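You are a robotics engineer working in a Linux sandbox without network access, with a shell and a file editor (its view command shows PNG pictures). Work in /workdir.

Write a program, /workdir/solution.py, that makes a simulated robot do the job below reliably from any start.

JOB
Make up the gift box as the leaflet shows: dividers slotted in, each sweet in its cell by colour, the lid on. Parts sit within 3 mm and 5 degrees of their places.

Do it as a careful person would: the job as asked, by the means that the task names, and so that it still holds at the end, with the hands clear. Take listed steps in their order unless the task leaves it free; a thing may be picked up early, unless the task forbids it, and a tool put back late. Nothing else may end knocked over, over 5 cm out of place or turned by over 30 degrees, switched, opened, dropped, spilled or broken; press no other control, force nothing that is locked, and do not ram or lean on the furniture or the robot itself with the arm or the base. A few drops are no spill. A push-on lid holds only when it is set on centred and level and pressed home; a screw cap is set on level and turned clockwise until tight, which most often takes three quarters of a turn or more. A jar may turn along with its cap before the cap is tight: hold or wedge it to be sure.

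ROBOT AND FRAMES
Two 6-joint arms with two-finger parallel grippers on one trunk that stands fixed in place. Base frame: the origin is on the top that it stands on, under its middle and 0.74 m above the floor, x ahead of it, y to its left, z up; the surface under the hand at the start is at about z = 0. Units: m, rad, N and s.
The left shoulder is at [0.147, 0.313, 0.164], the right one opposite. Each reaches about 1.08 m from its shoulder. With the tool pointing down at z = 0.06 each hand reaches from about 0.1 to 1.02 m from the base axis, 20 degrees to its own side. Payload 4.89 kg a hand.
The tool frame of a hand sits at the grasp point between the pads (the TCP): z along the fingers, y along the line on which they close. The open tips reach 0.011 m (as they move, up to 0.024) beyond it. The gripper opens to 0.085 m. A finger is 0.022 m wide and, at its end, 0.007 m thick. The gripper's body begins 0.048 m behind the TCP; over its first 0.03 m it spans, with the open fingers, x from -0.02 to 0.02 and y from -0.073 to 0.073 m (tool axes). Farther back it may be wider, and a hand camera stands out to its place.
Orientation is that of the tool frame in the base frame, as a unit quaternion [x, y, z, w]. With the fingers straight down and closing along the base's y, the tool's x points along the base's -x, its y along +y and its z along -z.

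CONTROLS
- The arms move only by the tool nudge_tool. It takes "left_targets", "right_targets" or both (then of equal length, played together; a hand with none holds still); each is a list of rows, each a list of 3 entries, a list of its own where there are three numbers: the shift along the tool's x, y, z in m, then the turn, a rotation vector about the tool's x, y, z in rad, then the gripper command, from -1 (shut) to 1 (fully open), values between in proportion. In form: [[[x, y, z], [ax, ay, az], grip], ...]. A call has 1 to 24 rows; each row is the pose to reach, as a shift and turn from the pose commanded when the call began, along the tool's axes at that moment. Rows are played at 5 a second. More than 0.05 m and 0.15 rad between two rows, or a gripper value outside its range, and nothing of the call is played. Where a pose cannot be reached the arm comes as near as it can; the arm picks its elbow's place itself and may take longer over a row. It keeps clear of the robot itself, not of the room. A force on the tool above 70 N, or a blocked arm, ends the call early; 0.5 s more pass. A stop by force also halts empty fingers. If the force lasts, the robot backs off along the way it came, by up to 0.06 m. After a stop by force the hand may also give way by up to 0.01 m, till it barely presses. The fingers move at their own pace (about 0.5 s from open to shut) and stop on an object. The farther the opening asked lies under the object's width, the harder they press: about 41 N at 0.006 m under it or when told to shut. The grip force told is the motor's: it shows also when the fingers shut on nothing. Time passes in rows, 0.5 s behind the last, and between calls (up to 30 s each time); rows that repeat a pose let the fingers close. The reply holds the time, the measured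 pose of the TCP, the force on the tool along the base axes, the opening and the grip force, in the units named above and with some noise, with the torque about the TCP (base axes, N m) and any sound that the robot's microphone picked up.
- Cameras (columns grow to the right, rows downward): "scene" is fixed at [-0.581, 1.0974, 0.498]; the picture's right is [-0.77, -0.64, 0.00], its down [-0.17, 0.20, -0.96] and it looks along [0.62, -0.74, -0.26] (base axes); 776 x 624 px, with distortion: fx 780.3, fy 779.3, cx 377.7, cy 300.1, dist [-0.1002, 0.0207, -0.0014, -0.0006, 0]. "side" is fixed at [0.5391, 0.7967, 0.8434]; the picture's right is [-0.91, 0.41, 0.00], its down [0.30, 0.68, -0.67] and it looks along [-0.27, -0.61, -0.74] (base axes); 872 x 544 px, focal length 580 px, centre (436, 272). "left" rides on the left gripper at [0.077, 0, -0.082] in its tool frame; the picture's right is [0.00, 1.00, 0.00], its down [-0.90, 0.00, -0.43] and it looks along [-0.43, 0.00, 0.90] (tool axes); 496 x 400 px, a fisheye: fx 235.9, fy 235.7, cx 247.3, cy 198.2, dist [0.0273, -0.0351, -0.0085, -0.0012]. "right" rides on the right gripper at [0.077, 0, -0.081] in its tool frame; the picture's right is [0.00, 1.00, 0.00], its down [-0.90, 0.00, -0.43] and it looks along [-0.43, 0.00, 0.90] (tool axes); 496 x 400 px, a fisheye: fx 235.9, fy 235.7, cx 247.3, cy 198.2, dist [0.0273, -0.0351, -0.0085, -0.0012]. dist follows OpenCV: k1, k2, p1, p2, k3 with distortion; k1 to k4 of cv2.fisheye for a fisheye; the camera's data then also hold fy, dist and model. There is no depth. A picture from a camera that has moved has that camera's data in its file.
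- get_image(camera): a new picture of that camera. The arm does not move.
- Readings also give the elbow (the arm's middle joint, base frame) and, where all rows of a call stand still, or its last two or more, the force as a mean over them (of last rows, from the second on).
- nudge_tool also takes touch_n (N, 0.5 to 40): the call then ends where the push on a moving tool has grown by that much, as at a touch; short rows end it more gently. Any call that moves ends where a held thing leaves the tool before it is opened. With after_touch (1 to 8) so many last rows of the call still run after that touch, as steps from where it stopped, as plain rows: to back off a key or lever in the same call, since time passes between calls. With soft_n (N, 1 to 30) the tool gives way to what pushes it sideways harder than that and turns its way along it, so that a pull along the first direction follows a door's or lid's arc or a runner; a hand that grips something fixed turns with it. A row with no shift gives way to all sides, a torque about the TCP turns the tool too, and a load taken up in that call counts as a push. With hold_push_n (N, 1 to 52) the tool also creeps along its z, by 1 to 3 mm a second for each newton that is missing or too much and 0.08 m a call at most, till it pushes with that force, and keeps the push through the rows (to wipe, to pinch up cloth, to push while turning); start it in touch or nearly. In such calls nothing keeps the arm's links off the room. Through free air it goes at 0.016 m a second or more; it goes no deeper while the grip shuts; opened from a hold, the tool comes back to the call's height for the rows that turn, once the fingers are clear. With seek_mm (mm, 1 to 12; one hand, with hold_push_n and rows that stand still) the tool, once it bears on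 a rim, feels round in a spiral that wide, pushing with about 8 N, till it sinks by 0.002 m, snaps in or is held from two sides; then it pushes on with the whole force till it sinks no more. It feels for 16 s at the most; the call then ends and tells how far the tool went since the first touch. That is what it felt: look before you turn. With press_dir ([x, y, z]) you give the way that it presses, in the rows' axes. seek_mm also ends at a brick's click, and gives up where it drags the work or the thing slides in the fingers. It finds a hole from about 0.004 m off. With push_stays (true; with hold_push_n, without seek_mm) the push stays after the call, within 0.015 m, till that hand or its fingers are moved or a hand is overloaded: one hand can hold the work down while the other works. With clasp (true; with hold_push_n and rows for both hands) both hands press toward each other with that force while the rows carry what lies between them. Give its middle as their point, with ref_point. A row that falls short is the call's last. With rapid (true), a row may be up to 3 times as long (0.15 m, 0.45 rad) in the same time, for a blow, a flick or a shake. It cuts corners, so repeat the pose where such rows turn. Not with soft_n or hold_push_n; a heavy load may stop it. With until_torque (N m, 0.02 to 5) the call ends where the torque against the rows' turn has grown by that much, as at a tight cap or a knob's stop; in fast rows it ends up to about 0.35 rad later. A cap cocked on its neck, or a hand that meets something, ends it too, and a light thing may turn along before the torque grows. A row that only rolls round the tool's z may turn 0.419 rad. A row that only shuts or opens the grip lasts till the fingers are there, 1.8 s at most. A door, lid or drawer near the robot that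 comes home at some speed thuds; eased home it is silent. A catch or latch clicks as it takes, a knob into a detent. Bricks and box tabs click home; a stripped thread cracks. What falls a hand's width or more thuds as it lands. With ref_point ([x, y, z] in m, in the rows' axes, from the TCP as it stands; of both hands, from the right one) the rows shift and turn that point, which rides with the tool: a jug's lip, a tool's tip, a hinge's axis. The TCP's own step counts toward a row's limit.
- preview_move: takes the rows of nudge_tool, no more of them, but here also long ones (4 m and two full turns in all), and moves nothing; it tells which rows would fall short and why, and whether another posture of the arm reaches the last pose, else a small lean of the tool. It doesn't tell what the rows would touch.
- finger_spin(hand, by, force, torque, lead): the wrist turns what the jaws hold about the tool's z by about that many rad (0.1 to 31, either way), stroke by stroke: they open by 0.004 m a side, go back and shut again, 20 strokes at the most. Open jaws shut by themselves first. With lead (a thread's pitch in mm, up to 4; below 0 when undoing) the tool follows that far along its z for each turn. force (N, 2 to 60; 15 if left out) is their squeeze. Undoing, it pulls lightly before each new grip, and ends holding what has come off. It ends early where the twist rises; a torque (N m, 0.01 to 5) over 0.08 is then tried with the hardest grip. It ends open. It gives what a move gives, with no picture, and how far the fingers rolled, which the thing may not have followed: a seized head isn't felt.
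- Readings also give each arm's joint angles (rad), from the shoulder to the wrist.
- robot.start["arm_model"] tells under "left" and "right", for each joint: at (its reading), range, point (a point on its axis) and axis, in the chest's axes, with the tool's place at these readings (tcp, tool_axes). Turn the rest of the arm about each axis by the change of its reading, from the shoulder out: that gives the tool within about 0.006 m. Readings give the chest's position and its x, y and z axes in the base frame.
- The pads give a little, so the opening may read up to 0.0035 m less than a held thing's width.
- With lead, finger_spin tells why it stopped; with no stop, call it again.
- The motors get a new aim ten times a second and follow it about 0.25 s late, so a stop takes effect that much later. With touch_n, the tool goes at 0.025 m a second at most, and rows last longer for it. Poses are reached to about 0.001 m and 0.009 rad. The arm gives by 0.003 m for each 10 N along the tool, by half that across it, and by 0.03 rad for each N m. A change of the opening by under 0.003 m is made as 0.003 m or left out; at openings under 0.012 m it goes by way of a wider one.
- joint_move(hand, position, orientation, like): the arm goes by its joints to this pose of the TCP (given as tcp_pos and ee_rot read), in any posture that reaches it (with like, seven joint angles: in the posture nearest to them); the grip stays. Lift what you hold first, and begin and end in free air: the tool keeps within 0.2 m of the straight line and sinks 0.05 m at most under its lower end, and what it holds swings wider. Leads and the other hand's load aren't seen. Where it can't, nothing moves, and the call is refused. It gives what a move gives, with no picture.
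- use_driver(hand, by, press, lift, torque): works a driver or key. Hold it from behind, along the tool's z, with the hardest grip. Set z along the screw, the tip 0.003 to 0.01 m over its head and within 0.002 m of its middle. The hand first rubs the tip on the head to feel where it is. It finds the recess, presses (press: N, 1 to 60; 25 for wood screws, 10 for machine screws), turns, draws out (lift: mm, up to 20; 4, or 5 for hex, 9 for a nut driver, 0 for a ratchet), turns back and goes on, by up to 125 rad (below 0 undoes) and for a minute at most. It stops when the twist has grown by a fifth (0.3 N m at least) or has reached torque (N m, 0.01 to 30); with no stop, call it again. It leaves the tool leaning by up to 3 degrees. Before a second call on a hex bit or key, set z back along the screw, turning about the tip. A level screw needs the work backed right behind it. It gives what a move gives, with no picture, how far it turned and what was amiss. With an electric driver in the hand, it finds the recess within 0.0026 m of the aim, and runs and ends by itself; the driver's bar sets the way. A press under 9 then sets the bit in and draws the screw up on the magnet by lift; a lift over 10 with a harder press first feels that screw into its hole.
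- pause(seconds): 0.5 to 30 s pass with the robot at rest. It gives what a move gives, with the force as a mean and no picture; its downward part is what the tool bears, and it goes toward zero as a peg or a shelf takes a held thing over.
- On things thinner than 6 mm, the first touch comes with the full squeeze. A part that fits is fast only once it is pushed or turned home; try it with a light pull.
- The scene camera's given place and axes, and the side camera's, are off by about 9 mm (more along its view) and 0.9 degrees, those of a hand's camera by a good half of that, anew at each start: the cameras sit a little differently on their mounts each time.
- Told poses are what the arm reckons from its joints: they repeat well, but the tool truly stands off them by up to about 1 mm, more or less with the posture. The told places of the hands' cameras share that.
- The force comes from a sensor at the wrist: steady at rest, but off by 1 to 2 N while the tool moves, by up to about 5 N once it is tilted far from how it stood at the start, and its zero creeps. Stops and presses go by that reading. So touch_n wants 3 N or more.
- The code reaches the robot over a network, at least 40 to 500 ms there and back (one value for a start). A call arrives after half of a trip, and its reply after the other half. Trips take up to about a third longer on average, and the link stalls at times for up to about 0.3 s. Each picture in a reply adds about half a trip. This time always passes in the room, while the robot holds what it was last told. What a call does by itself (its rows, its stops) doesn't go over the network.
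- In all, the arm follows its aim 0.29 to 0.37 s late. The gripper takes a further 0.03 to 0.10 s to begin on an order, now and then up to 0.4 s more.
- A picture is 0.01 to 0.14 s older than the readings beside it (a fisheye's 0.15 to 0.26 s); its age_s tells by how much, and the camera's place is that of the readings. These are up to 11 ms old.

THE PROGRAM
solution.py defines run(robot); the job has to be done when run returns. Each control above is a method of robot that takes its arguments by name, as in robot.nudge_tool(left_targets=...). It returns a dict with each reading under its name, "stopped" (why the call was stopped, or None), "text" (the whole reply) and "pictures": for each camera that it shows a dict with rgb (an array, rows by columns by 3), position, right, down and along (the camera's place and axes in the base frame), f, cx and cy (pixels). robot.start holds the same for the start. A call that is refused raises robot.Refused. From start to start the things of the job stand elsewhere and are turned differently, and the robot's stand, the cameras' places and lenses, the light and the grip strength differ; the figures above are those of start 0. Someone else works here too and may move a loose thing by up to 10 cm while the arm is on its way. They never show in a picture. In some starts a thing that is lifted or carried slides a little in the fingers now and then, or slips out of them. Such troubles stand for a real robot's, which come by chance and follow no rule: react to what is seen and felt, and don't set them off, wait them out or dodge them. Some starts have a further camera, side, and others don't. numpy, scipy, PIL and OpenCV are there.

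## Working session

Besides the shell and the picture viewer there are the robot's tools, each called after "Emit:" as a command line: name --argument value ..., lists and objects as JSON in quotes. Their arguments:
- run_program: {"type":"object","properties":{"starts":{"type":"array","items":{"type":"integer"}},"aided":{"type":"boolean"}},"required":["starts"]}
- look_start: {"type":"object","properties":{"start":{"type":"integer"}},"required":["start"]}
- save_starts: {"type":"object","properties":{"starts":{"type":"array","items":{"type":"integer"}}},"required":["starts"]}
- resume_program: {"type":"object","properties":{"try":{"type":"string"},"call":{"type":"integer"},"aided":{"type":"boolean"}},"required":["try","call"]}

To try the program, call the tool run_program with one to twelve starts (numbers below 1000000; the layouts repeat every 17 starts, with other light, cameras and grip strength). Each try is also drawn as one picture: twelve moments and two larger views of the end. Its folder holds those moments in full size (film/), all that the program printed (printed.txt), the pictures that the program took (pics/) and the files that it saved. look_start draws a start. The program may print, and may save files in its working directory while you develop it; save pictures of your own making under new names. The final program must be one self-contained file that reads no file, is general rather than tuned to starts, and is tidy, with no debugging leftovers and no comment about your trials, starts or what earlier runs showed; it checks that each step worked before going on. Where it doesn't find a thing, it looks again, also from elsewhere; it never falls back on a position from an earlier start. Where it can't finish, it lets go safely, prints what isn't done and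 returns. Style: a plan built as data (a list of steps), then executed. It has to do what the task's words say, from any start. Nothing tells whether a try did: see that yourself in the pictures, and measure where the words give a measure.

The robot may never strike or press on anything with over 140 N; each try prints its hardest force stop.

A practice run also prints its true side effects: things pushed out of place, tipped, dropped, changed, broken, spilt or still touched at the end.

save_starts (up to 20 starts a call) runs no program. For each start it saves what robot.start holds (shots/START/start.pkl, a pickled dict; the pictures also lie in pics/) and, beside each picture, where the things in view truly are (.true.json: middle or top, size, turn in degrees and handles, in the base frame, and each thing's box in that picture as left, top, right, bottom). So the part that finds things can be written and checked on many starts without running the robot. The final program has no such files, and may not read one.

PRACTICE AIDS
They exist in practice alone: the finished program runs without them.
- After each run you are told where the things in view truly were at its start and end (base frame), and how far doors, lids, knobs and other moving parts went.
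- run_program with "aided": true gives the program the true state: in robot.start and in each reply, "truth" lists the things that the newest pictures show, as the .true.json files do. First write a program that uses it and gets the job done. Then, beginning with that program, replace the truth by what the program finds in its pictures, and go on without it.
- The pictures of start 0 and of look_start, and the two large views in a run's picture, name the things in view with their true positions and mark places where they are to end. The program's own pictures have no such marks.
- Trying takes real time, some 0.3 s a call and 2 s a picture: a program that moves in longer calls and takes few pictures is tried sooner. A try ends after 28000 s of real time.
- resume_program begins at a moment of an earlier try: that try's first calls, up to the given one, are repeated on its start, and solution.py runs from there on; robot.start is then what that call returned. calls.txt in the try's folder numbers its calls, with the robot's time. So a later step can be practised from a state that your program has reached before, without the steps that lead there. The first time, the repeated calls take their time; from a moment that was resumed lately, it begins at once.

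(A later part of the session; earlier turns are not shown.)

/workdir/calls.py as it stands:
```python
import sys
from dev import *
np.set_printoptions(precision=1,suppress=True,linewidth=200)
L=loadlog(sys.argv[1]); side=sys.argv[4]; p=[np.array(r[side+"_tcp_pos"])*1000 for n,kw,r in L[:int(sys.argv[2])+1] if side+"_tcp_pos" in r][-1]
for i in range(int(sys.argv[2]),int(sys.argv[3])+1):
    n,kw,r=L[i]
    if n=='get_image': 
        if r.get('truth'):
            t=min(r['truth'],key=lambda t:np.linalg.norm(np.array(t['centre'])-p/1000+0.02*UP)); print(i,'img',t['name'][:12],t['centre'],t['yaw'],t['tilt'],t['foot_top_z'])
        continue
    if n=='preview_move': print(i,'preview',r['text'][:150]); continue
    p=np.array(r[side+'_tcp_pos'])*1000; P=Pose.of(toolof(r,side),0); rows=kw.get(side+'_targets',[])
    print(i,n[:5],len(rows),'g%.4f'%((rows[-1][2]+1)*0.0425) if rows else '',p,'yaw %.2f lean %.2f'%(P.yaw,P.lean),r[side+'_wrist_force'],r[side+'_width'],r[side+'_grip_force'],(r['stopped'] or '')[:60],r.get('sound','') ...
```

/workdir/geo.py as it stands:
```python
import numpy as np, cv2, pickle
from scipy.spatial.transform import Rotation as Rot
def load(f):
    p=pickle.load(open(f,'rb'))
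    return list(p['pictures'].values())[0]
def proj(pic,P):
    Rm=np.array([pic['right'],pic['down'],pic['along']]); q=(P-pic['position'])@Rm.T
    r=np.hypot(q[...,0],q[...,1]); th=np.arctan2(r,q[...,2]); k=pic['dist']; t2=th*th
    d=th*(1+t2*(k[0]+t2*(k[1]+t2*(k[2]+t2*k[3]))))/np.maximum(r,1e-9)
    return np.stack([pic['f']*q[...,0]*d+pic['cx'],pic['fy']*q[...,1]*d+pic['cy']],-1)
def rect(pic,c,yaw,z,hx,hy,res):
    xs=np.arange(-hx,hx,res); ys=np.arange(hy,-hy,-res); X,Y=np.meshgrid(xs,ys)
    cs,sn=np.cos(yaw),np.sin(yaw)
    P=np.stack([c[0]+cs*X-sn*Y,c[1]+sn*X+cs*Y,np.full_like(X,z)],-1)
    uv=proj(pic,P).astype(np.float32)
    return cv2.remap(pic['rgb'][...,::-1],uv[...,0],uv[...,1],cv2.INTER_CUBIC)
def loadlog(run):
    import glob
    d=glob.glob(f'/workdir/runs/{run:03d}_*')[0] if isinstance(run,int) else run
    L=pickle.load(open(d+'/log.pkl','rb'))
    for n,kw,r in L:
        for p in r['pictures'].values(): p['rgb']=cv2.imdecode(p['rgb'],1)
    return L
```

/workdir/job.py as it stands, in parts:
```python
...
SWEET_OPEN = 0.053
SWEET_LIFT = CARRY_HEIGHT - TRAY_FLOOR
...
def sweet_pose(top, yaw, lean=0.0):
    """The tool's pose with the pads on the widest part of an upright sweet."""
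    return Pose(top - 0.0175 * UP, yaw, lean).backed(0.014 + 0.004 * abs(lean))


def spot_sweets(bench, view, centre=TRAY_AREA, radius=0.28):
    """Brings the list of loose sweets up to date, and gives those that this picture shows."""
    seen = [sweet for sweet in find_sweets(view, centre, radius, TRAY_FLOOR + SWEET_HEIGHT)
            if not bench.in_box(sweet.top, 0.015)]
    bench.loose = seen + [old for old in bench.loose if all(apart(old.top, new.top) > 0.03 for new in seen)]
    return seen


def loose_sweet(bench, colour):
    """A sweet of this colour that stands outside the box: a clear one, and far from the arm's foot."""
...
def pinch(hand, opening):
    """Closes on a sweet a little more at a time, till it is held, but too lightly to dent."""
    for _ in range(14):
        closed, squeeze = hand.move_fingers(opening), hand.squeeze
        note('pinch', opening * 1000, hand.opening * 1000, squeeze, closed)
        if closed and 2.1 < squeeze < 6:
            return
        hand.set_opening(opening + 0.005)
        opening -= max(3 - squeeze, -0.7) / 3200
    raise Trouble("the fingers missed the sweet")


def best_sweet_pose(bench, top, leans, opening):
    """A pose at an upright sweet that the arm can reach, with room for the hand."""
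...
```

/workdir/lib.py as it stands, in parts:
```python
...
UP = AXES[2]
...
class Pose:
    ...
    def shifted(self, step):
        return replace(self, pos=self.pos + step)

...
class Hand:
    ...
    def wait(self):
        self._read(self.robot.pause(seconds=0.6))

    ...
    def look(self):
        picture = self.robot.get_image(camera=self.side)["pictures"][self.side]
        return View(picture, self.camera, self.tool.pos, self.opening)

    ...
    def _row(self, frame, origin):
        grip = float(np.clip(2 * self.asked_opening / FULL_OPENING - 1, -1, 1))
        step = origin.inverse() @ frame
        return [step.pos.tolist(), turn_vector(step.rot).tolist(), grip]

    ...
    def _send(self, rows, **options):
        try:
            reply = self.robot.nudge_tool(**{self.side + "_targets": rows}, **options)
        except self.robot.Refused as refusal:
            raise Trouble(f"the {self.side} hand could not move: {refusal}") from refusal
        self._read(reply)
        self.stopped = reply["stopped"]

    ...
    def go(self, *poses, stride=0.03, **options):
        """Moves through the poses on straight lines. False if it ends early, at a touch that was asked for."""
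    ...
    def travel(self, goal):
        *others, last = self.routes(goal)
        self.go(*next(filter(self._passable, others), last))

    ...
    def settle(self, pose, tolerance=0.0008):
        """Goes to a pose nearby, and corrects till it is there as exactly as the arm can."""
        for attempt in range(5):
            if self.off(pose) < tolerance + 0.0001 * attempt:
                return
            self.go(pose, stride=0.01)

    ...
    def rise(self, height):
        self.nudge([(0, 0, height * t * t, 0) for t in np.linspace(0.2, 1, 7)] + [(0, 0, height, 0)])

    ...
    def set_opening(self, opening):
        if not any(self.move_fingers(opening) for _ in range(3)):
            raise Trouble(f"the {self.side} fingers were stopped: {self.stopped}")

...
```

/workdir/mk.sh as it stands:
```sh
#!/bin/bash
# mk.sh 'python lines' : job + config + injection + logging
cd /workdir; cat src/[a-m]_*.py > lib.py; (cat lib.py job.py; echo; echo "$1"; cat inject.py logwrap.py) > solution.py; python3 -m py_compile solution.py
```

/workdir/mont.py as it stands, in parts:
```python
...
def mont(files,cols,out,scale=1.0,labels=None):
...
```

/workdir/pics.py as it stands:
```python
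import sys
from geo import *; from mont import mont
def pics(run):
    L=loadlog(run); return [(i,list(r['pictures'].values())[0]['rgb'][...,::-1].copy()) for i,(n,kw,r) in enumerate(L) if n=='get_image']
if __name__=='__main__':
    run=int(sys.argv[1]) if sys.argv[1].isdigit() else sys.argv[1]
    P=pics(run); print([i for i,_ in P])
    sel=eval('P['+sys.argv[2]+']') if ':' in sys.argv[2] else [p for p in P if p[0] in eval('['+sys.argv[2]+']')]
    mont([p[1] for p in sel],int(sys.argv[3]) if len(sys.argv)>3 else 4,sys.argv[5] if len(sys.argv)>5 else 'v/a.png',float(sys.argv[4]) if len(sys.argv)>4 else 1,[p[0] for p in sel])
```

```bash
cd /workdir; for s in 2007 2002 2008; do echo "== $s"; grep -B5 -A9 TROUBLE runs/031_start$s/notes.txt | cut -c1-130; grep "on tray" runs/031_start$s/notes.txt; done; grep -h pinch runs/031*/notes.txt | awk '{print $5}' | sort -n | tr '\n' ' '
```

```text
== 2007
105 grip False [0.9,-0.3,0.] [0.,0.,32.2] 0.122 0.022
107 divider 0.977 [1.8,0.3,0.] [0.,0.,-0.003]
109 divider 0.977 [-0.01,0.008,0.] [0.,0.,-0.]
118 reached [-0.3,-0.184,0.183] -0.260
119 clamp 0.004 21.900
120 TROUBLE it has slipped out of the right hand
126 STEP slot in the second long divider
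135 stray long 0.991 5.062 [157.4,-213.6,22.6] [-0.,0.,1.]
135 stray short 0.992 2.480 [239.9,-274.2,19.] [-0.,-0.,1.]
135 stray short 1.000 1.952 [212.,-253.8,20.6] [-0.,-0.,1.]
144 inspected long
144 stray long 0.784 8.375 [156.3,-214.,21.8] [-0.,0.,1.]
147 grip False [0.9,-0.3,0.] [-0.,0.7,32.2] 0.036 0.022
149 divider 0.957 [0.393,-0.065,-0.] [0.,-0.,-0.001]
151 divider 0.917 [0.02,0.087,-0.] [0.,0.,-0.001]
--
698 sweet white 0 [0.3,0.039,0.] 1.284
700 pinch 38.300 39.600 2.000 True
702 pinch 37.987 39.200 2.100 True
704 pinch 37.706 39.200 2.000 True
706 pinch 37.394 39.200 2.500 True
709 TROUBLE it has slipped out of the left hand
719 STEP put the white sweet in row 2, cell 3
731 TROUBLE the white sweet is not where it was seen
739 STEP put the white sweet in row 2, cell 3
745 sweet white 0 [0.124,0.369,0.] 1.009
747 sweet white 0 [0.313,0.192,0.] 1.010
749 pinch 38.300 39.600 2.100 True
751 pinch 38.019 39.600 2.500 True
757 track 0.947 0.894 [0.023,-0.477,0.] 0.002
771 down [0.263,-0.475,-0.3] 3.050 0.040 2.600
775 track 1.000 1.000 [-0.227,0.033,0.] -0.002
775 in cell white 1 0 [-0.256,0.065,0.] 1.472
454 on tray [359.5,325.2,35.] False [-0.307,-0.3,0.]
597 on tray [359.9,251.2,35.] False [-0.5,-0.5,0.]
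673 on tray [359.8,251.5,35.] False [-0.5,-0.3,0.]
791 on tray [360.8,251.,35.] False [-0.5,-0.3,0.]
868 on tray [361.2,250.2,35.] False [-0.5,-0.3,0.]
== 2002
559 down [-0.6,-0.6,0.1] 1.510 0.040 4.400
563 track 0.977 0.974 [0.097,-0.134,0.] -0.000
563 in cell white 1 0 [-0.034,0.182,0.] 1.149
563 STEP put the purple sweet in row 3, cell 1
566 sweet purple 0 [-0.065,-0.,0.] 1.045
568 TROUBLE the purple sweet is not where it was seen
576 STEP put the purple sweet in row 3, cell 1
582 sweet purple 0 [-0.353,-0.101,0.] 1.100
584 sweet purple 0 [-0.266,0.065,0.] 1.054
586 pinch 38.300 38.900 1.600 True
588 pinch 37.862 38.900 0.500 True
590 pinch 37.081 38.900 4.200 False
592 pinch 37.300 38.900 4.500 True
597 track 0.896 0.871 [-0.2,0.8,0.] 0.001
611 down [0.082,-0.056,-0.1] 2.430 0.039 4.000
483 on tray [370.8,184.1,35.] False [-0.6,-0.3,0.]
629 on tray [371.4,184.1,35.] False [-0.6,-0.3,0.]
== 2008
312 sink 5.900 7.510 [-0.07,0.17,0.05]
312 home True 5.901 -0.060
316 track 0.996 0.991 [0.069,-0.254,0.] -0.002
316 seated 0.816 [0.,-0.192,0.]
316 STEP put the pink sweet in row 1, cell 1
324 TROUBLE the pink sweet is not where it was seen
332 STEP put the pink sweet in row 1, cell 1
338 sweet pink 0 [-0.131,0.475,0.] 1.290
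340 sweet pink 0 [0.22,0.012,0.] 1.314
342 pinch 38.300 39.600 2.500 True
346 track 0.902 0.901 [0.222,0.45,0.] -0.005
360 down [-0.398,-0.053,0.4] 2.030 0.040 3.100
364 track 0.955 0.886 [0.185,-0.03,0.] 0.000
364 in cell pink -1 1 [0.1,-0.7,0.] 1.286
364 STEP put the green sweet in row 1, cell 2
476 on tray [392.5,269.9,35.] False [-0.424,-0.299,0.]
575 on tray [392.8,269.4,35.] False [-0.425,-0.302,0.]
643 on tray [392.4,268.8,35.] False [-0.427,-0.299,0.]
0.000 0.100 0.100 0.200 0.500 0.500 0.700 0.700 0.700 0.900 1.000 1.000 1.100 1.100 1.200 1.200 1.400 1.400 1.600 1.600 1.600 1.600 1.700 1.700 1.700 1.700 1.800 1.800 1.800 1.900 1.900 1.900 1.900 2.000 2.000 2.000 2.000 2.000 2.000 2.000 2.000 2.100 2.100 2.100 2.100 2.100 2.200 2.200 2.300 2.300 2.300 2.300 2.400 2.400 2.400 2.500 2.500 2.500 2.500 2.500 2.600 2.700 2.800 2.800 2.900 2.900 2.900 3.000 3.000 3.000 3.000 3.100 3.200 3.200 3.200 3.300 3.400 3.600 3.900 4.200 4.400 4.500 4.500 4.800 5.200 5.200 8.600 
```

```bash
cd /workdir && grep -B4 -A2 "pinch.* 8.600" runs/031*/notes.txt; python3 - <<'EOF'
from pics import *
ims=[];lab=[]
for run,ids in (('runs/031_start2002',(566,568,579)),('runs/031_start2008',(320,324,335)),('runs/031_start2007',(698,723,731))):
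    P=pics(run); I=[i for i,_ in P]
    for k in ids:
        j=int(np.argmin(np.abs(np.array(I)-k))); ims.append(P[j][1]); lab.append(run[-4:]+' %d'%P[j][0])
mont(ims,3,'v/a.png',0.9,lab)
EOF
python3 calls.py runs/031_start2007 706 712 left | cut -c1-200; uptime
```

```text
runs/031_start2002/notes.txt-651 sweet green 0 [-0.196,0.04,0.] 1.301
runs/031_start2002/notes.txt-653 sweet green 0 [0.037,0.039,0.] 1.244
runs/031_start2002/notes.txt-655 pinch 38.300 38.400 1.700 True
runs/031_start2002/notes.txt-657 pinch 37.894 38.400 0.100 True
runs/031_start2002/notes.txt:659 pinch 36.988 38.400 8.600 False
runs/031_start2002/notes.txt-661 pinch 37.206 38.400 2.900 True
runs/031_start2002/notes.txt-665 track 0.921 0.853 [-0.029,-0.356,0.] 0.001
706 nudge 3 g0.0374 [360.3 251.1  31.6] yaw -0.11 lean -0.00 [0.9, -0.8, 1.9] 0.0392 2.5   []
707 nudge 7 g0.0374 [359.8 251.3  88. ] yaw -0.11 lean -0.00 [1.7, -0.5, 1.4] 0.038 0.0   []
708 pause 0  [359.8 251.3  87.9] yaw -0.11 lean -0.00 [1.4, -0.6, 1.2] 0.038 0.0   []
709 pause 0  [359.8 251.3  87.9] yaw -0.11 lean -0.00 [1.1, -0.6, 1.6] 0.038 0.0   []
710 pause 0  [359.8 251.3  87.9] yaw -0.11 lean -0.00 [1.6, -0.5, 1.7] 0.038 0.1   []
711 preview every row is in reach
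712 pause 0  [359.8 251.3  87.9] yaw -0.11 lean -0.00 [1.3, -0.5, 1.4] 0.038 0.0   []
 11:11:53 up 15:24,  0 users,  load average: 0.09, 0.05, 0.01
```

View /workdir/v/a.png

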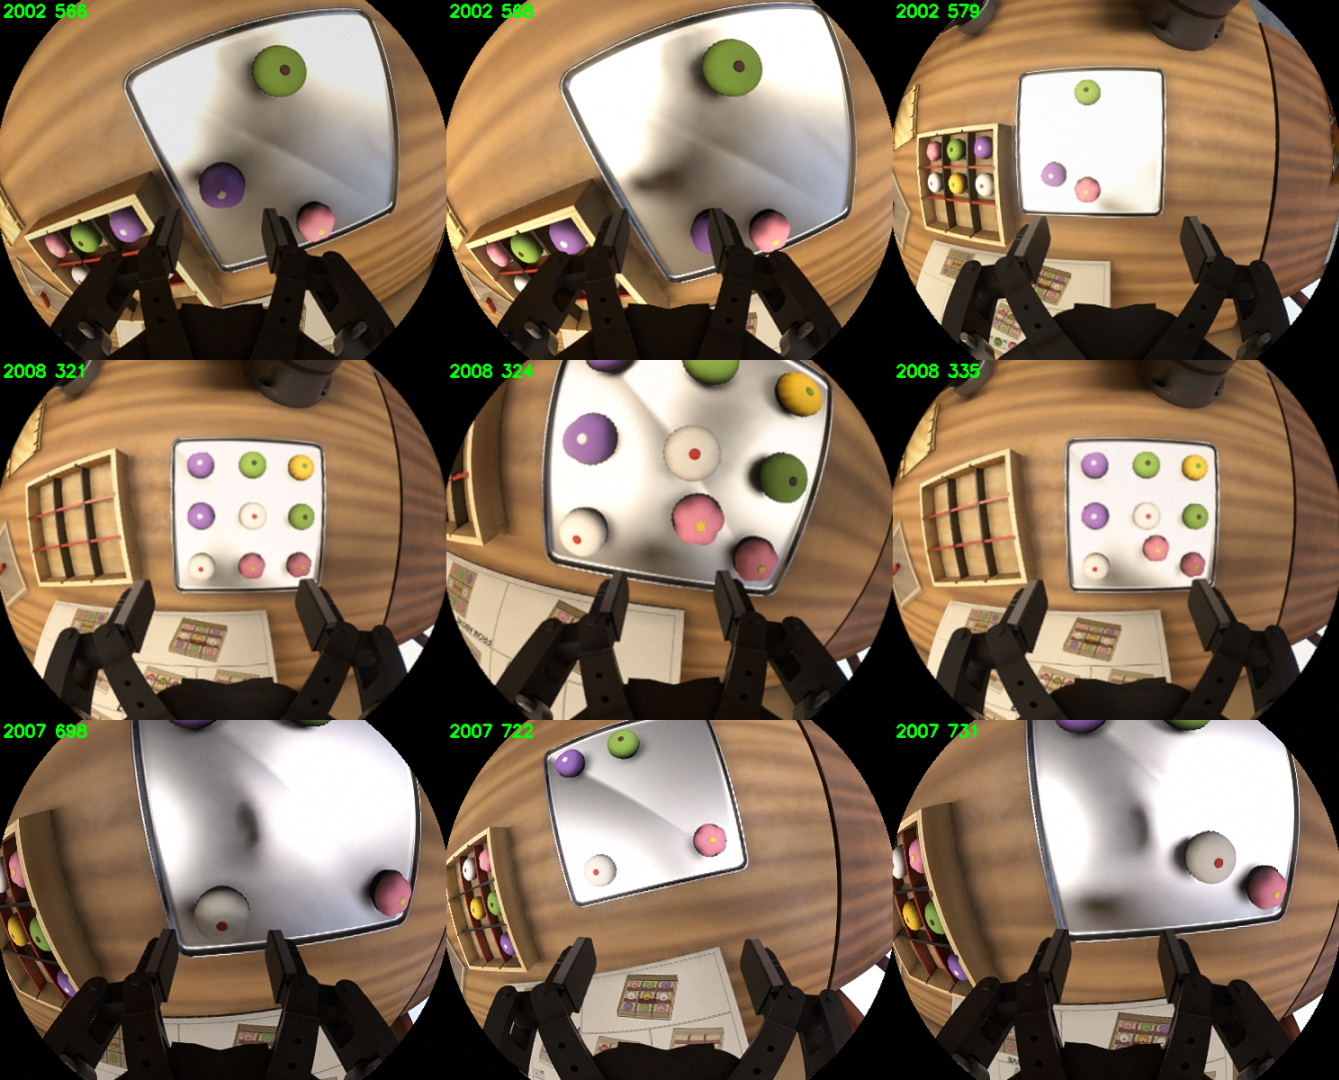

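```bash
cd /workdir && python3 - <<'EOF'
import pickle,glob,numpy as np
L=pickle.load(open('runs/031_start2002/log.pkl','rb'))
for i in range(654,663):
    n,kw,r=L[i]; print(i,round((kw['left_targets'][-1][2]+1)*42.5,2),r['time_s'],r['left_width'],r['left_grip_force'],r['left_wrist_force'],r['stopped'])
print(L[659][2]['text'][:400])
rows=[]
for f in glob.glob('runs/02[1-5]_*/notes.txt')+glob.glob('runs/03*/notes.txt'):
    seq=[]
    for l in open(f):
        w=l.split()
        if len(w)>5 and w[1]=='pinch': seq.append((float(w[2]),float(w[3]),float(w[4]),w[5]=='True'))
        elif seq: rows.append(seq); seq=[]
A=np.array([s for seq in rows for s in seq]); print(len(rows),len(A))
for lo in np.arange(36.4,38.6,0.25):
    m=(A[:,0]>=lo)&(A[:,0]<lo+0.25)
    if m.any(): print('%.2f'%lo,m.sum(),np.percentile(A[m,2],[0,10,50,90,100]).round(1),'stopped',(A[m,3]==0).sum())
print([ [(round(a,1),w,f,c) for a,w,f,c in seq] for seq in rows if max(s[2] for s in seq)>5.4])
print('stopped',[(round(a,1),w,f) for a,w,f,c in A if not c])
EOF
```

```text
654 53.0 1056.2 0.0527 0.0 [-0.3, -0.1, 0.3] None
655 38.3 1057.9 0.0384 1.7 [-0.1, 0.0, 0.2] None
656 43.3 1059.6 0.0433 0.0 [-0.1, 0.0, 0.1] None
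657 37.89 1061.3 0.0384 0.1 [-0.2, 0.1, 0.2] None
658 42.89 1063.0 0.0437 0.0 [-0.2, -0.1, 0.2] None
659 36.99 1065.3 0.0384 8.6 [-0.2, 0.0, 0.2] stopped in row 3 (left hand): the held thing left the tool; the commanded pose is now the measured one
660 41.99 1066.8 0.0424 0.0 [-0.5, -0.3, -0.1] None
661 37.21 1068.5 0.0384 2.9 [-0.2, -0.5, 0.1] None
662 37.21 1070.9 0.0384 2.7 [-0.1, 0.4, -0.1] None
time_s: 1065.3
left_tcp_pos: [0.3715, 0.1843, 0.0319]
left_ee_rot: [0.151, 0.988, 0.002, 0.0]
left_wrist_force: [-0.2, 0.0, 0.2]
left_mean force: [-0.23, -0.07, 0.37]
left_torque: [0.0, -0.05, 0.01]
left_width: 0.0384
left_grip_force: 8.6
left_joint angles: [0.3, 0.077, 0.0, 2.423, 2.498, 1.574, -0.003]
left_elbow: [0.0889, 0.4038, 0.588]
right_tcp_pos: [0.379, -0.5498, 0.3286]
right_ee_rot: [0.00
190 380
36.40 2 [3.1 3.2 3.4 3.6 3.6] stopped 0
36.65 5 [2.3 2.3 3.  5.  5.2] stopped 0
36.90 17 [1.5 1.9 2.6 4.  8.6] stopped 4
37.15 27 [0.  1.7 2.5 4.4 6.6] stopped 1
37.40 43 [1.1 1.7 2.  4.5 5.7] stopped 4
37.65 60 [ 0.1  0.7  2.2  4.3 11.1] stopped 3
37.90 11 [2.  2.  2.3 4.3 8.3] stopped 3
38.15 195 [ 0.   0.3  1.6  3.2 10.3] stopped 11
38.40 6 [1.1 1.1 1.4 3.  4.1] stopped 1
[[(38.3, 39.6, 0.5, True), (37.4, 39.6, 6.6, True), (37.6, 39.6, 4.3, True)], [(38.3, 39.6, 1.4, True), (37.7, 39.6, 11.1, False), (37.9, 39.6, 4.5, False), (38.1, 39.6, 4.3, True)], [(38.3, 39.7, 0.5, False), (37.6, 39.7, 5.7, True)], [(38.3, 39.7, 10.3, False), (38.5, 39.7, 1.1, True), (38.0, 39.7, 8.3, False), (38.2, 39.7, 4.6, False), (38.4, 39.7, 1.4, True), (38.0, 39.7, 4.0, False), (38.2, 39.7, 3.5, False), (38.4, 39.7, 4.1, True)], [(38.3, 39.4, 1.0, True), (37.5, 39.4, 5.5, True)], [(38.3, 38.4, 1.7, True), (37.9, 38.4, 0.1, True), (37.0, 38.4, 8.6, False), (37.2, 38.4, 2.9, True)], [(38.3, 39.9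, 5.5, False), (38.5, 39.9, 2.0, False), (38.3, 39.9, 2.0, True)]]
stopped [(np.float64(37.7), np.float64(39.6), np.float64(11.1)), (np.float64(37.9), np.float64(39.6), np.float64(4.5)), (np.float64(38.3), np.float64(39.6), np.float64(3.9)), (np.float64(38.0), np.float64(39.6), np.float64(4.1)), (np.float64(38.3), np.float64(39.5), np.float64(2.3)), (np.float64(38.3), np.float64(39.7), np.float64(0.5)), (np.float64(38.3), np.float64(39.7), np.float64(10.3)), (np.float64(38.0), np.float64(39.7), np.float64(8.3)), (np.float64(38.2), np.float64(39.7), np.float64(4.6)), (np.float64(38.0), np.float64(39.7), np.float64(4.0)), (np.float64(38.2), np.float64(39.7), np.float64(3.5)), (np.float64(37.4), np.float64(38.8), np.float64(3.7)), (np.float64(38.3), np.float64(39.4), np.float64(3.8)), (np.float64(38.3), np.float64(39.4), np.float64(1.6)), (np.float64(37.5), np.float64(38.8), np.float64(2.8)), (np.float64(37.1), np.float64(38.8), np.float64(2.3)), (np.float64(37.0), np.float64(38.4), np.float64(2.6)), (np.float64(38.3), np.float64(39.6), np.float64(2.7)), (np.float64(37.1), np.float64(38.9), np.float64(4.2)), (np.float64(37.0), np.float64(38.4), np.float64(8.6)), (np.float64(37.4), np.float64(38.8), np.float64(2.4)), (np.float64(38.3), np.float64(39.6), np.float64(1.8)), (np.float64(37.8), np.float64(39.3), np.float64(2.4)), (np.float64(37.5), np.float64(38.9), np.float64(2.3)), (np.float64(38.3), np.float64(39.9), np.float64(5.5)), (np.float64(38.5), np.float64(39.9), np.float64(2.0)), (np.float64(37.4), np.float64(38.9), np.float64(1.9))]
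```

```bash
cd /workdir && python3 - <<'EOF'
import pickle,glob,numpy as np,os
for run in sorted(glob.glob('runs/0[01]*_start*')):
    if not os.path.exists(run+'/log.pkl'): continue
    try: L=pickle.load(open(run+'/log.pkl','rb'))
    except Exception as e: continue
    h=[(i,s,r[s+'_width'],r[s+'_grip_force']) for i,(n,kw,r) in enumerate(L) for s in ('left','right') if s+'_width' in r and 0.03<r[s+'_width']<0.042 and r[s+'_grip_force']>7]
    if h: print(run,len(h),h[:3],max(x[3] for x in h))
EOF
head -60 exp2.py
```

```text
runs/009_start0 2 [(113, 'left', 0.0384, 16.8), (114, 'left', 0.0384, 17.7)] 17.7
runs/013_start0 11 [(341, 'left', 0.0397, 8.7), (343, 'left', 0.0397, 8.2), (345, 'left', 0.0397, 7.5)] 9.0
runs/015_start16 3 [(194, 'left', 0.0396, 14.3), (195, 'left', 0.0396, 14.9), (196, 'left', 0.0396, 15.1)] 15.1
runs/015_start3 3 [(264, 'left', 0.0385, 20.6), (265, 'left', 0.0385, 19.4), (266, 'left', 0.0385, 19.4)] 20.6
runs/015_start6 3 [(232, 'left', 0.0388, 23.7), (233, 'left', 0.0388, 23.3), (234, 'left', 0.0388, 23.2)] 23.7
runs/015_start8 3 [(154, 'left', 0.0399, 7.7), (155, 'left', 0.0399, 7.1), (156, 'left', 0.0399, 7.4)] 7.7
runs/015_start9 3 [(255, 'left', 0.04, 11.4), (256, 'left', 0.04, 10.8), (257, 'left', 0.04, 10.9)] 11.4
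runs/018_start0 2 [(690, 'left', 0.0397, 9.5), (691, 'left', 0.0397, 8.9)] 9.5
runs/018_start15 18 [(733, 'left', 0.0394, 8.3), (734, 'left', 0.0394, 8.5), (736, 'left', 0.0394, 9.1)] 9.1
runs/018_start16 57 [(450, 'left', 0.0396, 8.2), (451, 'left', 0.0396, 8.8), (453, 'left', 0.0396, 8.8)] 10.9
runs/018_start8 1 [(619, 'left', 0.0388, 8.8)] 8.8

def resume(robot):
    if 'arm_model' in robot.start and 'left' in robot.start.get('pictures',{}) and 'right' in robot.start['pictures']: return
    s = dict(robot.pause(seconds=0.5)); s['pictures'] = {}
    for c in ('left','right'): s['pictures'].update(robot.get_image(camera=c)['pictures'])
    s['arm_model'] = {'left': {'point': [[0.06,0.42,0]]}, 'right': {'point': [[0.06,-0.42,0]]}}
    robot.start = s
def run(robot):
    np.set_printoptions(precision=4,suppress=True,linewidth=200)
    resume(robot)
    R = Hand(robot,'right'); L = Hand(robot,'left')
    print(L.tool.pos,L.opening,L.squeeze); L.asked_opening=0.038
    R.go(Pose(np.array([0.36,-0.15,0.2]),-np.pi/2,0),Pose(np.array([0.36,-0.08,0.14]),-np.pi/2,-1.6)); print(R.tool.pos,R.pose)
    L.go(Pose(np.array([0.36,0.2,0.21]),0),Pose(np.array([0.36,0.05,0.21]),-np.pi/2),Pose(np.array([0.36,-0.06,0.21]),-np.pi/2)); R.look(); print(L.tool.pos,L.pose)
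    L.go(Pose(np.array([0.36,-0.04,0.21]),-np.pi/2),Pose(np.array([0.36,-0.04,0.21]),0)); R.look(); print(L.tool.pos,L.pose)
    L.go(Pose(np.array([0.36,-0.04,0.21]),-np.pi/4)); R.look(); print(L.tool.pos,L.pose)
```

```bash
cd /workdir && cat > exp3.py <<'EOF'
def squeeze_test(bench):
    hand = bench.left
    sweet = loose_sweet(bench, "pink")
    pose = best_sweet_pose(bench, sweet.top, (0,), SWEET_OPEN)
    hand.asked_opening = SWEET_OPEN
    hand.travel(pose.shifted(SWEET_LIFT * UP))
    sweet = [s for s in spot_sweets(bench, hand.look(), sweet.top, 0.02)][0]
    pose = sweet_pose(sweet.top, pose.yaw)
    hand.settle(pose.shifted(0.025 * UP)); hand.look()
    hand.go(pose, stride=0.003); hand.look()
    for target in (0.0378, 0.0372, 0.0378):
        hand.asked_opening = target
        out = []
        for k in range(4):
            hand._send([hand._row(hand.tool, hand.tool)]); out.append((hand.opening, hand.squeeze, bool(hand.stopped)))
        print(target, out)
        hand.set_opening(0.044)
    hand.set_opening(0); print('shut', hand.opening, hand.squeeze); hand.look()
    bench.left.robot.pause(seconds=5); hand.wait(); print('shut', hand.opening, hand.squeeze)
    hand.set_opening(SWEET_OPEN); hand.look()
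    hand.set_opening(0.0378); print('again', hand.opening, hand.squeeze)
    hand.set_opening(SWEET_OPEN)
    hand.go(pose.shifted(0.025 * UP), stride=0.005); hand.look()
    hand.rise(0.08)
PLAN = PLAN[:2] + [("test", squeeze_test, ())] + PLAN[-1:]
TRIES = 1
EOF
cat lib.py job.py exp3.py logwrap.py > solution.py
```

```text
(no output)
```

Emit:
run_program --starts '[0]' --aided true

```text
start 0: the program ran to its end; ended at 94 s after 64 calls; force stops 0; side effects: none; picture: runs/032_start0/film.png
truly, at the start (base frame, m): wooden gift box middle [0.345, 0.048, 0.023], turned 8.0 degrees; long divider middle [0.138, -0.176, 0.02], turned -95.0 degrees; short divider middle [0.206, -0.181, 0.02], turned -95.0 degrees; long divider middle [0.172, -0.178, 0.02], turned -95.0 degrees; short divider middle [0.24, -0.184, 0.02], turned -95.0 degrees; pink mochi sweet middle [0.45, 0.407, 0.02], turned -90.0 degrees; green mochi sweet middle [0.376, 0.48, 0.02], turned -53.0 degrees; purple mochi sweet middle [0.303, 0.332, 0.02], turned -16.0 degrees; white mochi sweet middle [0.376, 0.406, 0.02], turned 21.0 degrees; yellow mochi sweet middle [0.302, 0.48, 0.02], turned 58.0 degrees; white mochi sweet middle [0.451, 0.333, 0.02], turned 95.0 degrees; purple mochi sweet middle [0.377, 0.332, 0.02], turned 132.0 degrees; green mochi sweet middle [0.302, 0.406, 0.02], turned 169.0 degrees; pink mochi sweet middle [0.45, 0.481, 0.02], turned -154.0 degrees; clear lid middle [0.48, -0.245, 0.016], turned 9.0 degrees; gift box leaflet middle [0.625, 0.159, 0.133], turned -89.0 degrees
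truly, at the end (base frame, m): wooden gift box middle [0.345, 0.048, 0.023], turned 8.0 degrees; long divider middle [0.138, -0.176, 0.02], turned -95.0 degrees; short divider middle [0.206, -0.181, 0.02], turned -95.0 degrees; long divider middle [0.172, -0.178, 0.02], turned -95.0 degrees; short divider middle [0.24, -0.184, 0.02], turned -95.0 degrees; pink mochi sweet middle [0.45, 0.406, 0.02], turned -89.0 degrees; green mochi sweet middle [0.376, 0.48, 0.02], turned -53.0 degrees; purple mochi sweet middle [0.303, 0.332, 0.02], turned -16.0 degrees; white mochi sweet middle [0.376, 0.406, 0.02], turned 21.0 degrees; yellow mochi sweet middle [0.302, 0.48, 0.02], turned 58.0 degrees; white mochi sweet middle [0.451, 0.333, 0.02], turned 95.0 degrees; purple mochi sweet middle [0.377, 0.332, 0.02], turned 132.0 degrees; green mochi sweet middle [0.302, 0.406, 0.02], turned 169.0 degrees; pink mochi sweet middle [0.45, 0.481, 0.02], turned -154.0 degrees; clear lid middle [0.48, -0.245, 0.016], turned 9.0 degrees; sweets tray middle [0.376, 0.406, 0.006], turned -90.0 degrees
0.0378 [(0.0387, 0.9, False), (0.0387, 1.0, False), (0.0387, 0.9, False), (0.0387, 1.3, False)]
0.0372 [(0.0387, 2.9, True), (0.0387, 3.6, False), (0.0387, 3.0, False), (0.0387, 3.1, False)]
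0.0378 [(0.0387, 1.5, False), (0.0387, 1.5, False), (0.0387, 1.5, False), (0.0387, 1.5, False)]
shut 0.0387 39.7
shut 0.0387 40.4
again 0.0387 1.9
The gift box is made up.
```

```bash
cd /workdir && cp v/solution_027.py solution.py; python3 - <<'EOF'
from pics import *
P=pics('runs/032_start0')[-5:]
mont([p[1][130:330,148:348] for p in P],5,'v/a.png',1.7,[p[0] for p in P])
L=loadlog('runs/032_start0')
for i in (P[0][0],P[-1][0]): print([t for t in L[i][2]['truth'] if 'pink' in t['name']][0])
EOF
```

```text
{'name': 'pink mochi sweet', 'centre': [0.45, 0.407, 0.02], 'size': [0.04, 0.04, 0.031], 'yaw': -90.0, 'tilt': 0, 'foot_top_z': [0.004, 0.035]}
{'name': 'pink mochi sweet', 'centre': [0.45, 0.406, 0.02], 'size': [0.04, 0.04, 0.031], 'yaw': -89.0, 'tilt': 0, 'foot_top_z': [0.004, 0.035]}
```

View /workdir/v/a.png

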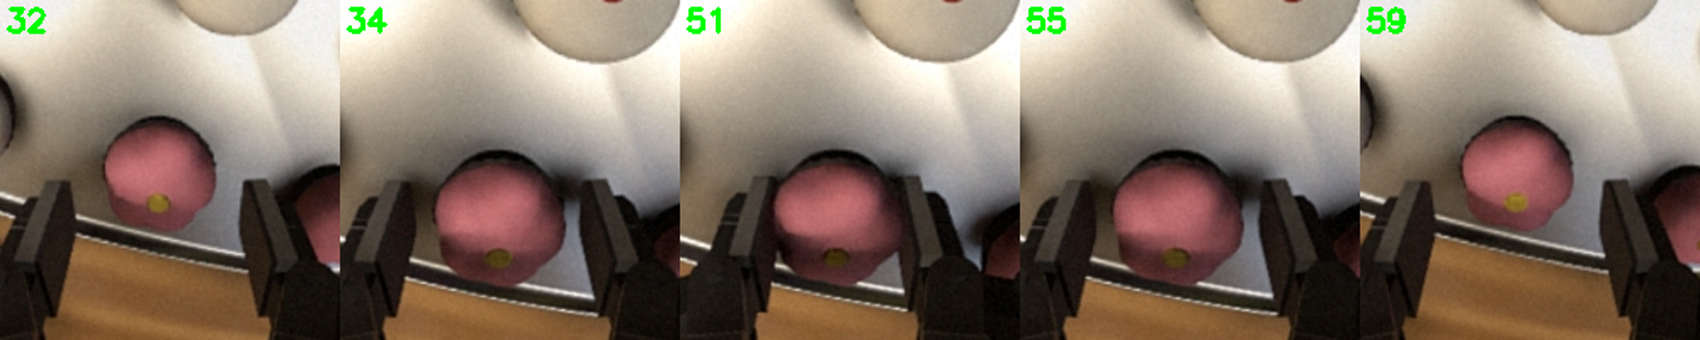

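```bash
cd /workdir && sed -i 's|opening -= max(3 - squeeze, -0.7) / 3200|opening -= np.clip(3 - squeeze, -0.7, 1.8) / 3200|' job.py && grep -n "3200" job.py && ./mk.sh 'BUDGET=1100; SEED=1; FAULTS={"divider":0.9}; ROWS=(2,34); PLAN=PLAN[:7]+PLAN[-1:]'
```

```text
562:        opening -= np.clip(3 - squeeze, -0.7, 1.8) / 3200
```

Emit:
run_program --starts '[8]' --aided true

```text
start 8: the program ran to its end; ended at 1098 s after 743 calls; force stops 0; side effects: none; picture: runs/033_start8/film.png
truly, at the start (base frame, m): wooden gift box middle [0.357, -0.065, 0.023], turned -88.0 degrees; long divider middle [0.268, -0.312, 0.02], turned -86.0 degrees; short divider middle [0.336, -0.308, 0.02], turned -86.0 degrees; long divider middle [0.302, -0.31, 0.02], turned -86.0 degrees; short divider middle [0.37, -0.305, 0.02], turned -86.0 degrees; pink mochi sweet middle [0.331, 0.215, 0.02], turned -89.0 degrees; green mochi sweet middle [0.256, 0.287, 0.02], turned -52.0 degrees; purple mochi sweet middle [0.185, 0.138, 0.02], turned -15.0 degrees; white mochi sweet middle [0.257, 0.213, 0.02], turned 22.0 degrees; yellow mochi sweet middle [0.182, 0.286, 0.02], turned 59.0 degrees; white mochi sweet middle [0.333, 0.141, 0.02], turned 96.0 degrees; purple mochi sweet middle [0.259, 0.139, 0.02], turned 133.0 degrees; green mochi sweet middle [0.183, 0.212, 0.02], turned 170.0 degrees; pink mochi sweet middle [0.33, 0.289, 0.02], turned -153.0 degrees; clear lid middle [0.598, -0.417, 0.016], turned 0.0 degrees; gift box leaflet middle [0.622, -0.069, 0.133], turned -88.0 degrees
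truly, at the end (base frame, m): wooden gift box middle [0.356, -0.065, 0.023], turned -88.0 degrees; long divider middle [0.387, -0.064, 0.018], turned -88.0 degrees; short divider middle [0.355, -0.03, 0.018], turned -178.0 degrees; long divider middle [0.325, -0.066, 0.018], turned 92.0 degrees; short divider middle [0.358, -0.1, 0.018], turned 2.0 degrees; pink mochi sweet middle [0.331, 0.215, 0.02], turned -89.0 degrees; green mochi sweet middle [0.256, 0.287, 0.02], turned -52.0 degrees; purple mochi sweet middle [0.185, 0.138, 0.02], turned -15.0 degrees; white mochi sweet middle [0.257, 0.213, 0.02], turned 22.0 degrees; yellow mochi sweet middle [0.182, 0.286, 0.02], turned 59.0 degrees; white mochi sweet middle [0.333, 0.141, 0.02], turned 96.0 degrees; purple mochi sweet middle [0.259, 0.139, 0.02], turned 133.0 degrees; green mochi sweet middle [0.183, 0.212, 0.02], turned 170.0 degrees; pink mochi sweet middle [0.33, 0.289, 0.02], turned -153.0 degrees; clear lid middle [0.598, -0.417, 0.016], turned 0.0 degrees; divider holder middle [0.321, -0.309, 0.009], turned -86.0 degrees
INJECT slot in the first long divider [ 0.302 -0.31   0.093]
slot in the first long divider: it has slipped out of the right hand
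INJECT slot in the second long divider [ 0.301 -0.179  0.092]
slot in the second long divider: it has slipped out of the right hand
slot in the second long divider: something is in the way to the long divider
slot in the second long divider: the long divider had to be drawn into the open
slot in the second long divider: something is in the way to the long divider
slot in the second long divider: the long divider had to be drawn into the open
INJECT slot in the first short divider [ 0.32  -0.13   0.094]
slot in the first short divider: it has slipped out of the right hand
INJECT slot in the second short divider [ 0.335 -0.309  0.093]
slot in the second short divider: it has slipped out of the right hand
The gift box is made up.
```

```bash
cd /workdir; cp v/solution_027.py solution.py
```

```text
(no output)
```

```bash
cd /workdir && python3 - <<'EOF'
import pickle,glob,os,numpy as np
for run in sorted(glob.glob('runs/0[123]*_start*')):
    if not os.path.exists(run+'/notes.txt'): continue
    N=[l.split(None,2) for l in open(run+'/notes.txt') if l.strip()]
    inj=[int(w[0]) for w in N if w[1]=='INJECT']; step=''; L=None
    for w in N:
        if w[1]=='STEP': step=w[2].strip()
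        if w[1]=='TROUBLE' and 'slipped' in w[2] and not any(0<=int(w[0])-i<4 for i in inj):
            L=L or pickle.load(open(run+'/log.pkl','rb')); i=int(w[0]); side='left' if 'left' in w[2] else 'right'
            while L[i][0]!='nudge_tool': i-=1
            j=i-1
            while side+'_tcp_pos' not in L[j][2]: j-=1
            r=L[i][2]; print(run[5:],i,step[:32],np.round(L[j][2][side+'_tcp_pos'],3),np.round(r[side+'_tcp_pos'],3),len(L[i][1][side+'_targets']),r[side+'_width'],(r['stopped'] or '')[:20])
EOF
```

```text
018_start0 119 slot in the second long divider [ 0.139 -0.176  0.04 ] [ 0.139 -0.176  0.093] 7 0.0 stopped in row 7 (ri
021_start0 170 slot in the second long divider [ 0.139 -0.175  0.04 ] [ 0.139 -0.174  0.093] 7 0.0 stopped in row 7 (ri
023_start10 100 slot in the first long divider [ 0.183 -0.214  0.04 ] [ 0.183 -0.214  0.089] 6 0.0 stopped in row 6 (ri
024_start10 105 slot in the first long divider [ 0.183 -0.216  0.093] [0.265 0.065 0.093] 22 0.0 stopped in row 22 (r
024_start4 463 slot in the second short divider [ 0.344 -0.301  0.033] [ 0.343 -0.301  0.086] 8 0.0 stopped in row 7 (ri
025_start0 49 slot in the first long divider [ 0.172 -0.178  0.04 ] [ 0.172 -0.178  0.08 ] 7 0.0 stopped in row 5 (ri
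026_start3 40 put the lid on [ 0.492 -0.45   0.036] [ 0.492 -0.45   0.096] 8 0.0 stopped in row 8 (ri
030_start2001 496 put the white sweet in row 2, ce [ 0.275 -0.119  0.039] [ 0.275 -0.119  0.038] 3 0.0384 
030_start2004 540 put the yellow sweet in row 2, c [0.33  0.006 0.088] [0.331 0.006 0.063] 4 0.0389 
030_start2004 622 put the white sweet in row 2, ce [0.294 0.324 0.032] [0.293 0.324 0.089] 7 0.0383 
030_start2004 747 put the purple sweet in row 3, c [ 0.381 -0.072  0.039] [ 0.381 -0.072  0.038] 3 0.0389 
030_start2005 479 put the yellow sweet in row 2, c [0.282 0.41  0.033] [0.282 0.411 0.089] 7 0.0379 stopped in row 7 (le
031_start2007 120 slot in the second long divider [ 0.156 -0.214  0.04 ] [ 0.156 -0.214  0.089] 7 0.0 stopped in row 6 (ri
031_start2007 707 put the white sweet in row 2, ce [0.36  0.251 0.032] [0.36  0.251 0.088] 7 0.038 
```

```bash
cd /workdir && python3 final.py && python3 -m py_compile solution.py && diff v/solution_027.py solution.py; cp solution.py v/solution_034.py
```

```text
2014 lines
4c4
< from itertools import permutations, product
---
> from itertools import combinations, permutations, product
487c487,490
<     freedom = ON_TABLE if view.camera.calibrated else (0.02, 0.02, 0.006, 0.015, 0.015, 0.2)
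---
>     freedom = ON_TABLE
>     if not view.camera.calibrated:
>         freedom = (0.02, 0.02, 0.008, 0.015, 0.015, 0.2)
>         frames = [frame.at_height(z) for frame in frames for z in (0, 0.016, -0.016)]
502a506,520
> def fit_mount(views, overview, rough):
>     """Fits the camera's mount to pictures of the empty box, from one guess after the other till they agree.
>     Gives the box's frame, which the picture `overview` showed to be about `rough`."""
>     camera = overview.camera
>     middle = overview.project(rough.to_world(BOX_RIM * UP))
>     for steps in sorted(product(range(-2, 3), repeat=3), key=np.linalg.norm)[:81]:
>         camera.mount = camera.told.moved([*(np.array([0.007, 0.007, 0.012]) * steps), 0, 0, 0])
>         guess = Frame.flat(*overview.on_plane(middle, BOX_RIM)[:2], rough.yaw)
>         fit = fit_outline(views, EMPTY_BOX, guess, reaches=(16, 12, 8, 8, 4, 2.5, 2, 1.5), calibrate=True)
>         if fit.support > 0.8:
>             return fit_outline(views, EMPTY_BOX, fit.frame, reaches=(3, 2, 1.5), calibrate=True).frame
>     camera.mount = camera.told
>     return None
> 
> 
894a913
>         self.stopped = None
909d927
<         self.stopped = reply["stopped"]
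925,927c943,948
<     @property
<     def gripping(self):
<         return self.squeeze > 0.5 and self.opening > 0.002
---
>     def grips(self):
>         """Whether the fingers press on something. A light squeeze reads noisily, so a low one is read again."""
>         for _ in range(2):
>             if self.squeeze < 0.6:
>                 self.wait()
>         return self.squeeze >= 0.6 and self.opening > 0.002
1025c1046
<             self._read(self.robot.nudge_tool(**{self.side + "_targets": rows}, **options))
---
>             reply = self.robot.nudge_tool(**{self.side + "_targets": rows}, **options)
1027a1049,1050
>         self._read(reply)
>         self.stopped = reply["stopped"]
1031c1054
<         if self.load and not self.gripping:
---
>         if self.load and not self.grips():
1214a1238
>         """Looks for the box from high up. Gives the picture that shows it, and its frame as fitted there."""
1220c1244
<                 return
---
>                 return view, fit.frame
1311c1335
<                     if hand.load and not hand.gripping:
---
>                     if hand.load and not hand.grips():
1315c1339
<         if hand.load and hand.gripping:
---
>         if hand.load and hand.grips():
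1328c1352
<             if hand.gripping:
---
>             if hand.grips():
1348,1349c1372
<     hand.camera.mount = hand.camera.told
<     bench.locate_box(hand)
---
>     overview, rough = bench.locate_box(hand)
1355,1356c1378,1379
<     fit = fit_outline(views, EMPTY_BOX, bench.box, reaches=(12, 8, 4, 2.5, 2, 1.5), calibrate=True)
<     if fit.support < 0.8:
---
>     box = fit_mount(views, overview, rough)
>     if not box:
1358c1381
<     hand.camera.calibrated, bench.box = True, fit.frame
---
>     hand.camera.calibrated, bench.box = True, box.facing(bench.box.yaw)
1364c1387
<     if not hand.gripping or not width - 0.0035 < hand.opening < width + 0.002:
---
>     if not hand.grips() or not width - 0.0035 < hand.opening < width + 0.002:
1662c1685
<         if closed and 1.5 < squeeze < 6.5:
---
>         if closed and 2.1 < squeeze < 6:
1665c1688
<         opening -= max(2.8 - squeeze, -0.7) / 3200
---
>         opening -= np.clip(3 - squeeze, -0.7, 1.8) / 3200
1702c1725
<     bench.vacated.append(sweet.top)
---
>     bench.vacated = [sweet.top] + [top for top in bench.vacated if apart(top, sweet.top) > 0.02]
1719,1727c1742,1753
<     """Sets the held sweet where another has stood, with the tool at this lean, and gives its top."""
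<     hand = bench.left
<     free = [top for top in bench.vacated if all(apart(top, other.top) > 0.05 for other in bench.loose)]
<     for top in sorted(free, key=lambda top: -apart(top, hand.base))[:4]:
<         pose = best_sweet_pose(bench, top, [lean], SWEET_WIDTH + 0.004)
<         if pose:
<             hand.travel(pose.shifted((SWEET_LIFT + 0.005) * UP))
<             set_down(hand, pose.shifted(0.002 * UP))
<             return top
---
>     """Sets the held sweet down with the tool at this lean, so that it can be taken again from straight above:
>     where another one has stood, or else between such places. Gives its top."""
>     hand, others = bench.left, [sweet.top for sweet in bench.loose]
>     between = [(one + other) / 2 for one, other in combinations(bench.vacated + others, 2) if apart(one, other) < 0.12]
>     for tops in (bench.vacated, between):
>         free = [top for top in tops if all(apart(top, other) > 0.049 for other in others)]
>         for top in sorted(free, key=lambda top: -apart(top, hand.base))[:4]:
>             pose = best_sweet_pose(bench, top, [lean], SWEET_WIDTH + 0.004)
>             if pose and best_sweet_pose(bench, top, [0], SWEET_OPEN):
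>                 hand.travel(pose.shifted((SWEET_LIFT + 0.005) * UP))
>                 set_down(hand, pose.shifted(0.002 * UP))
>                 return top
```

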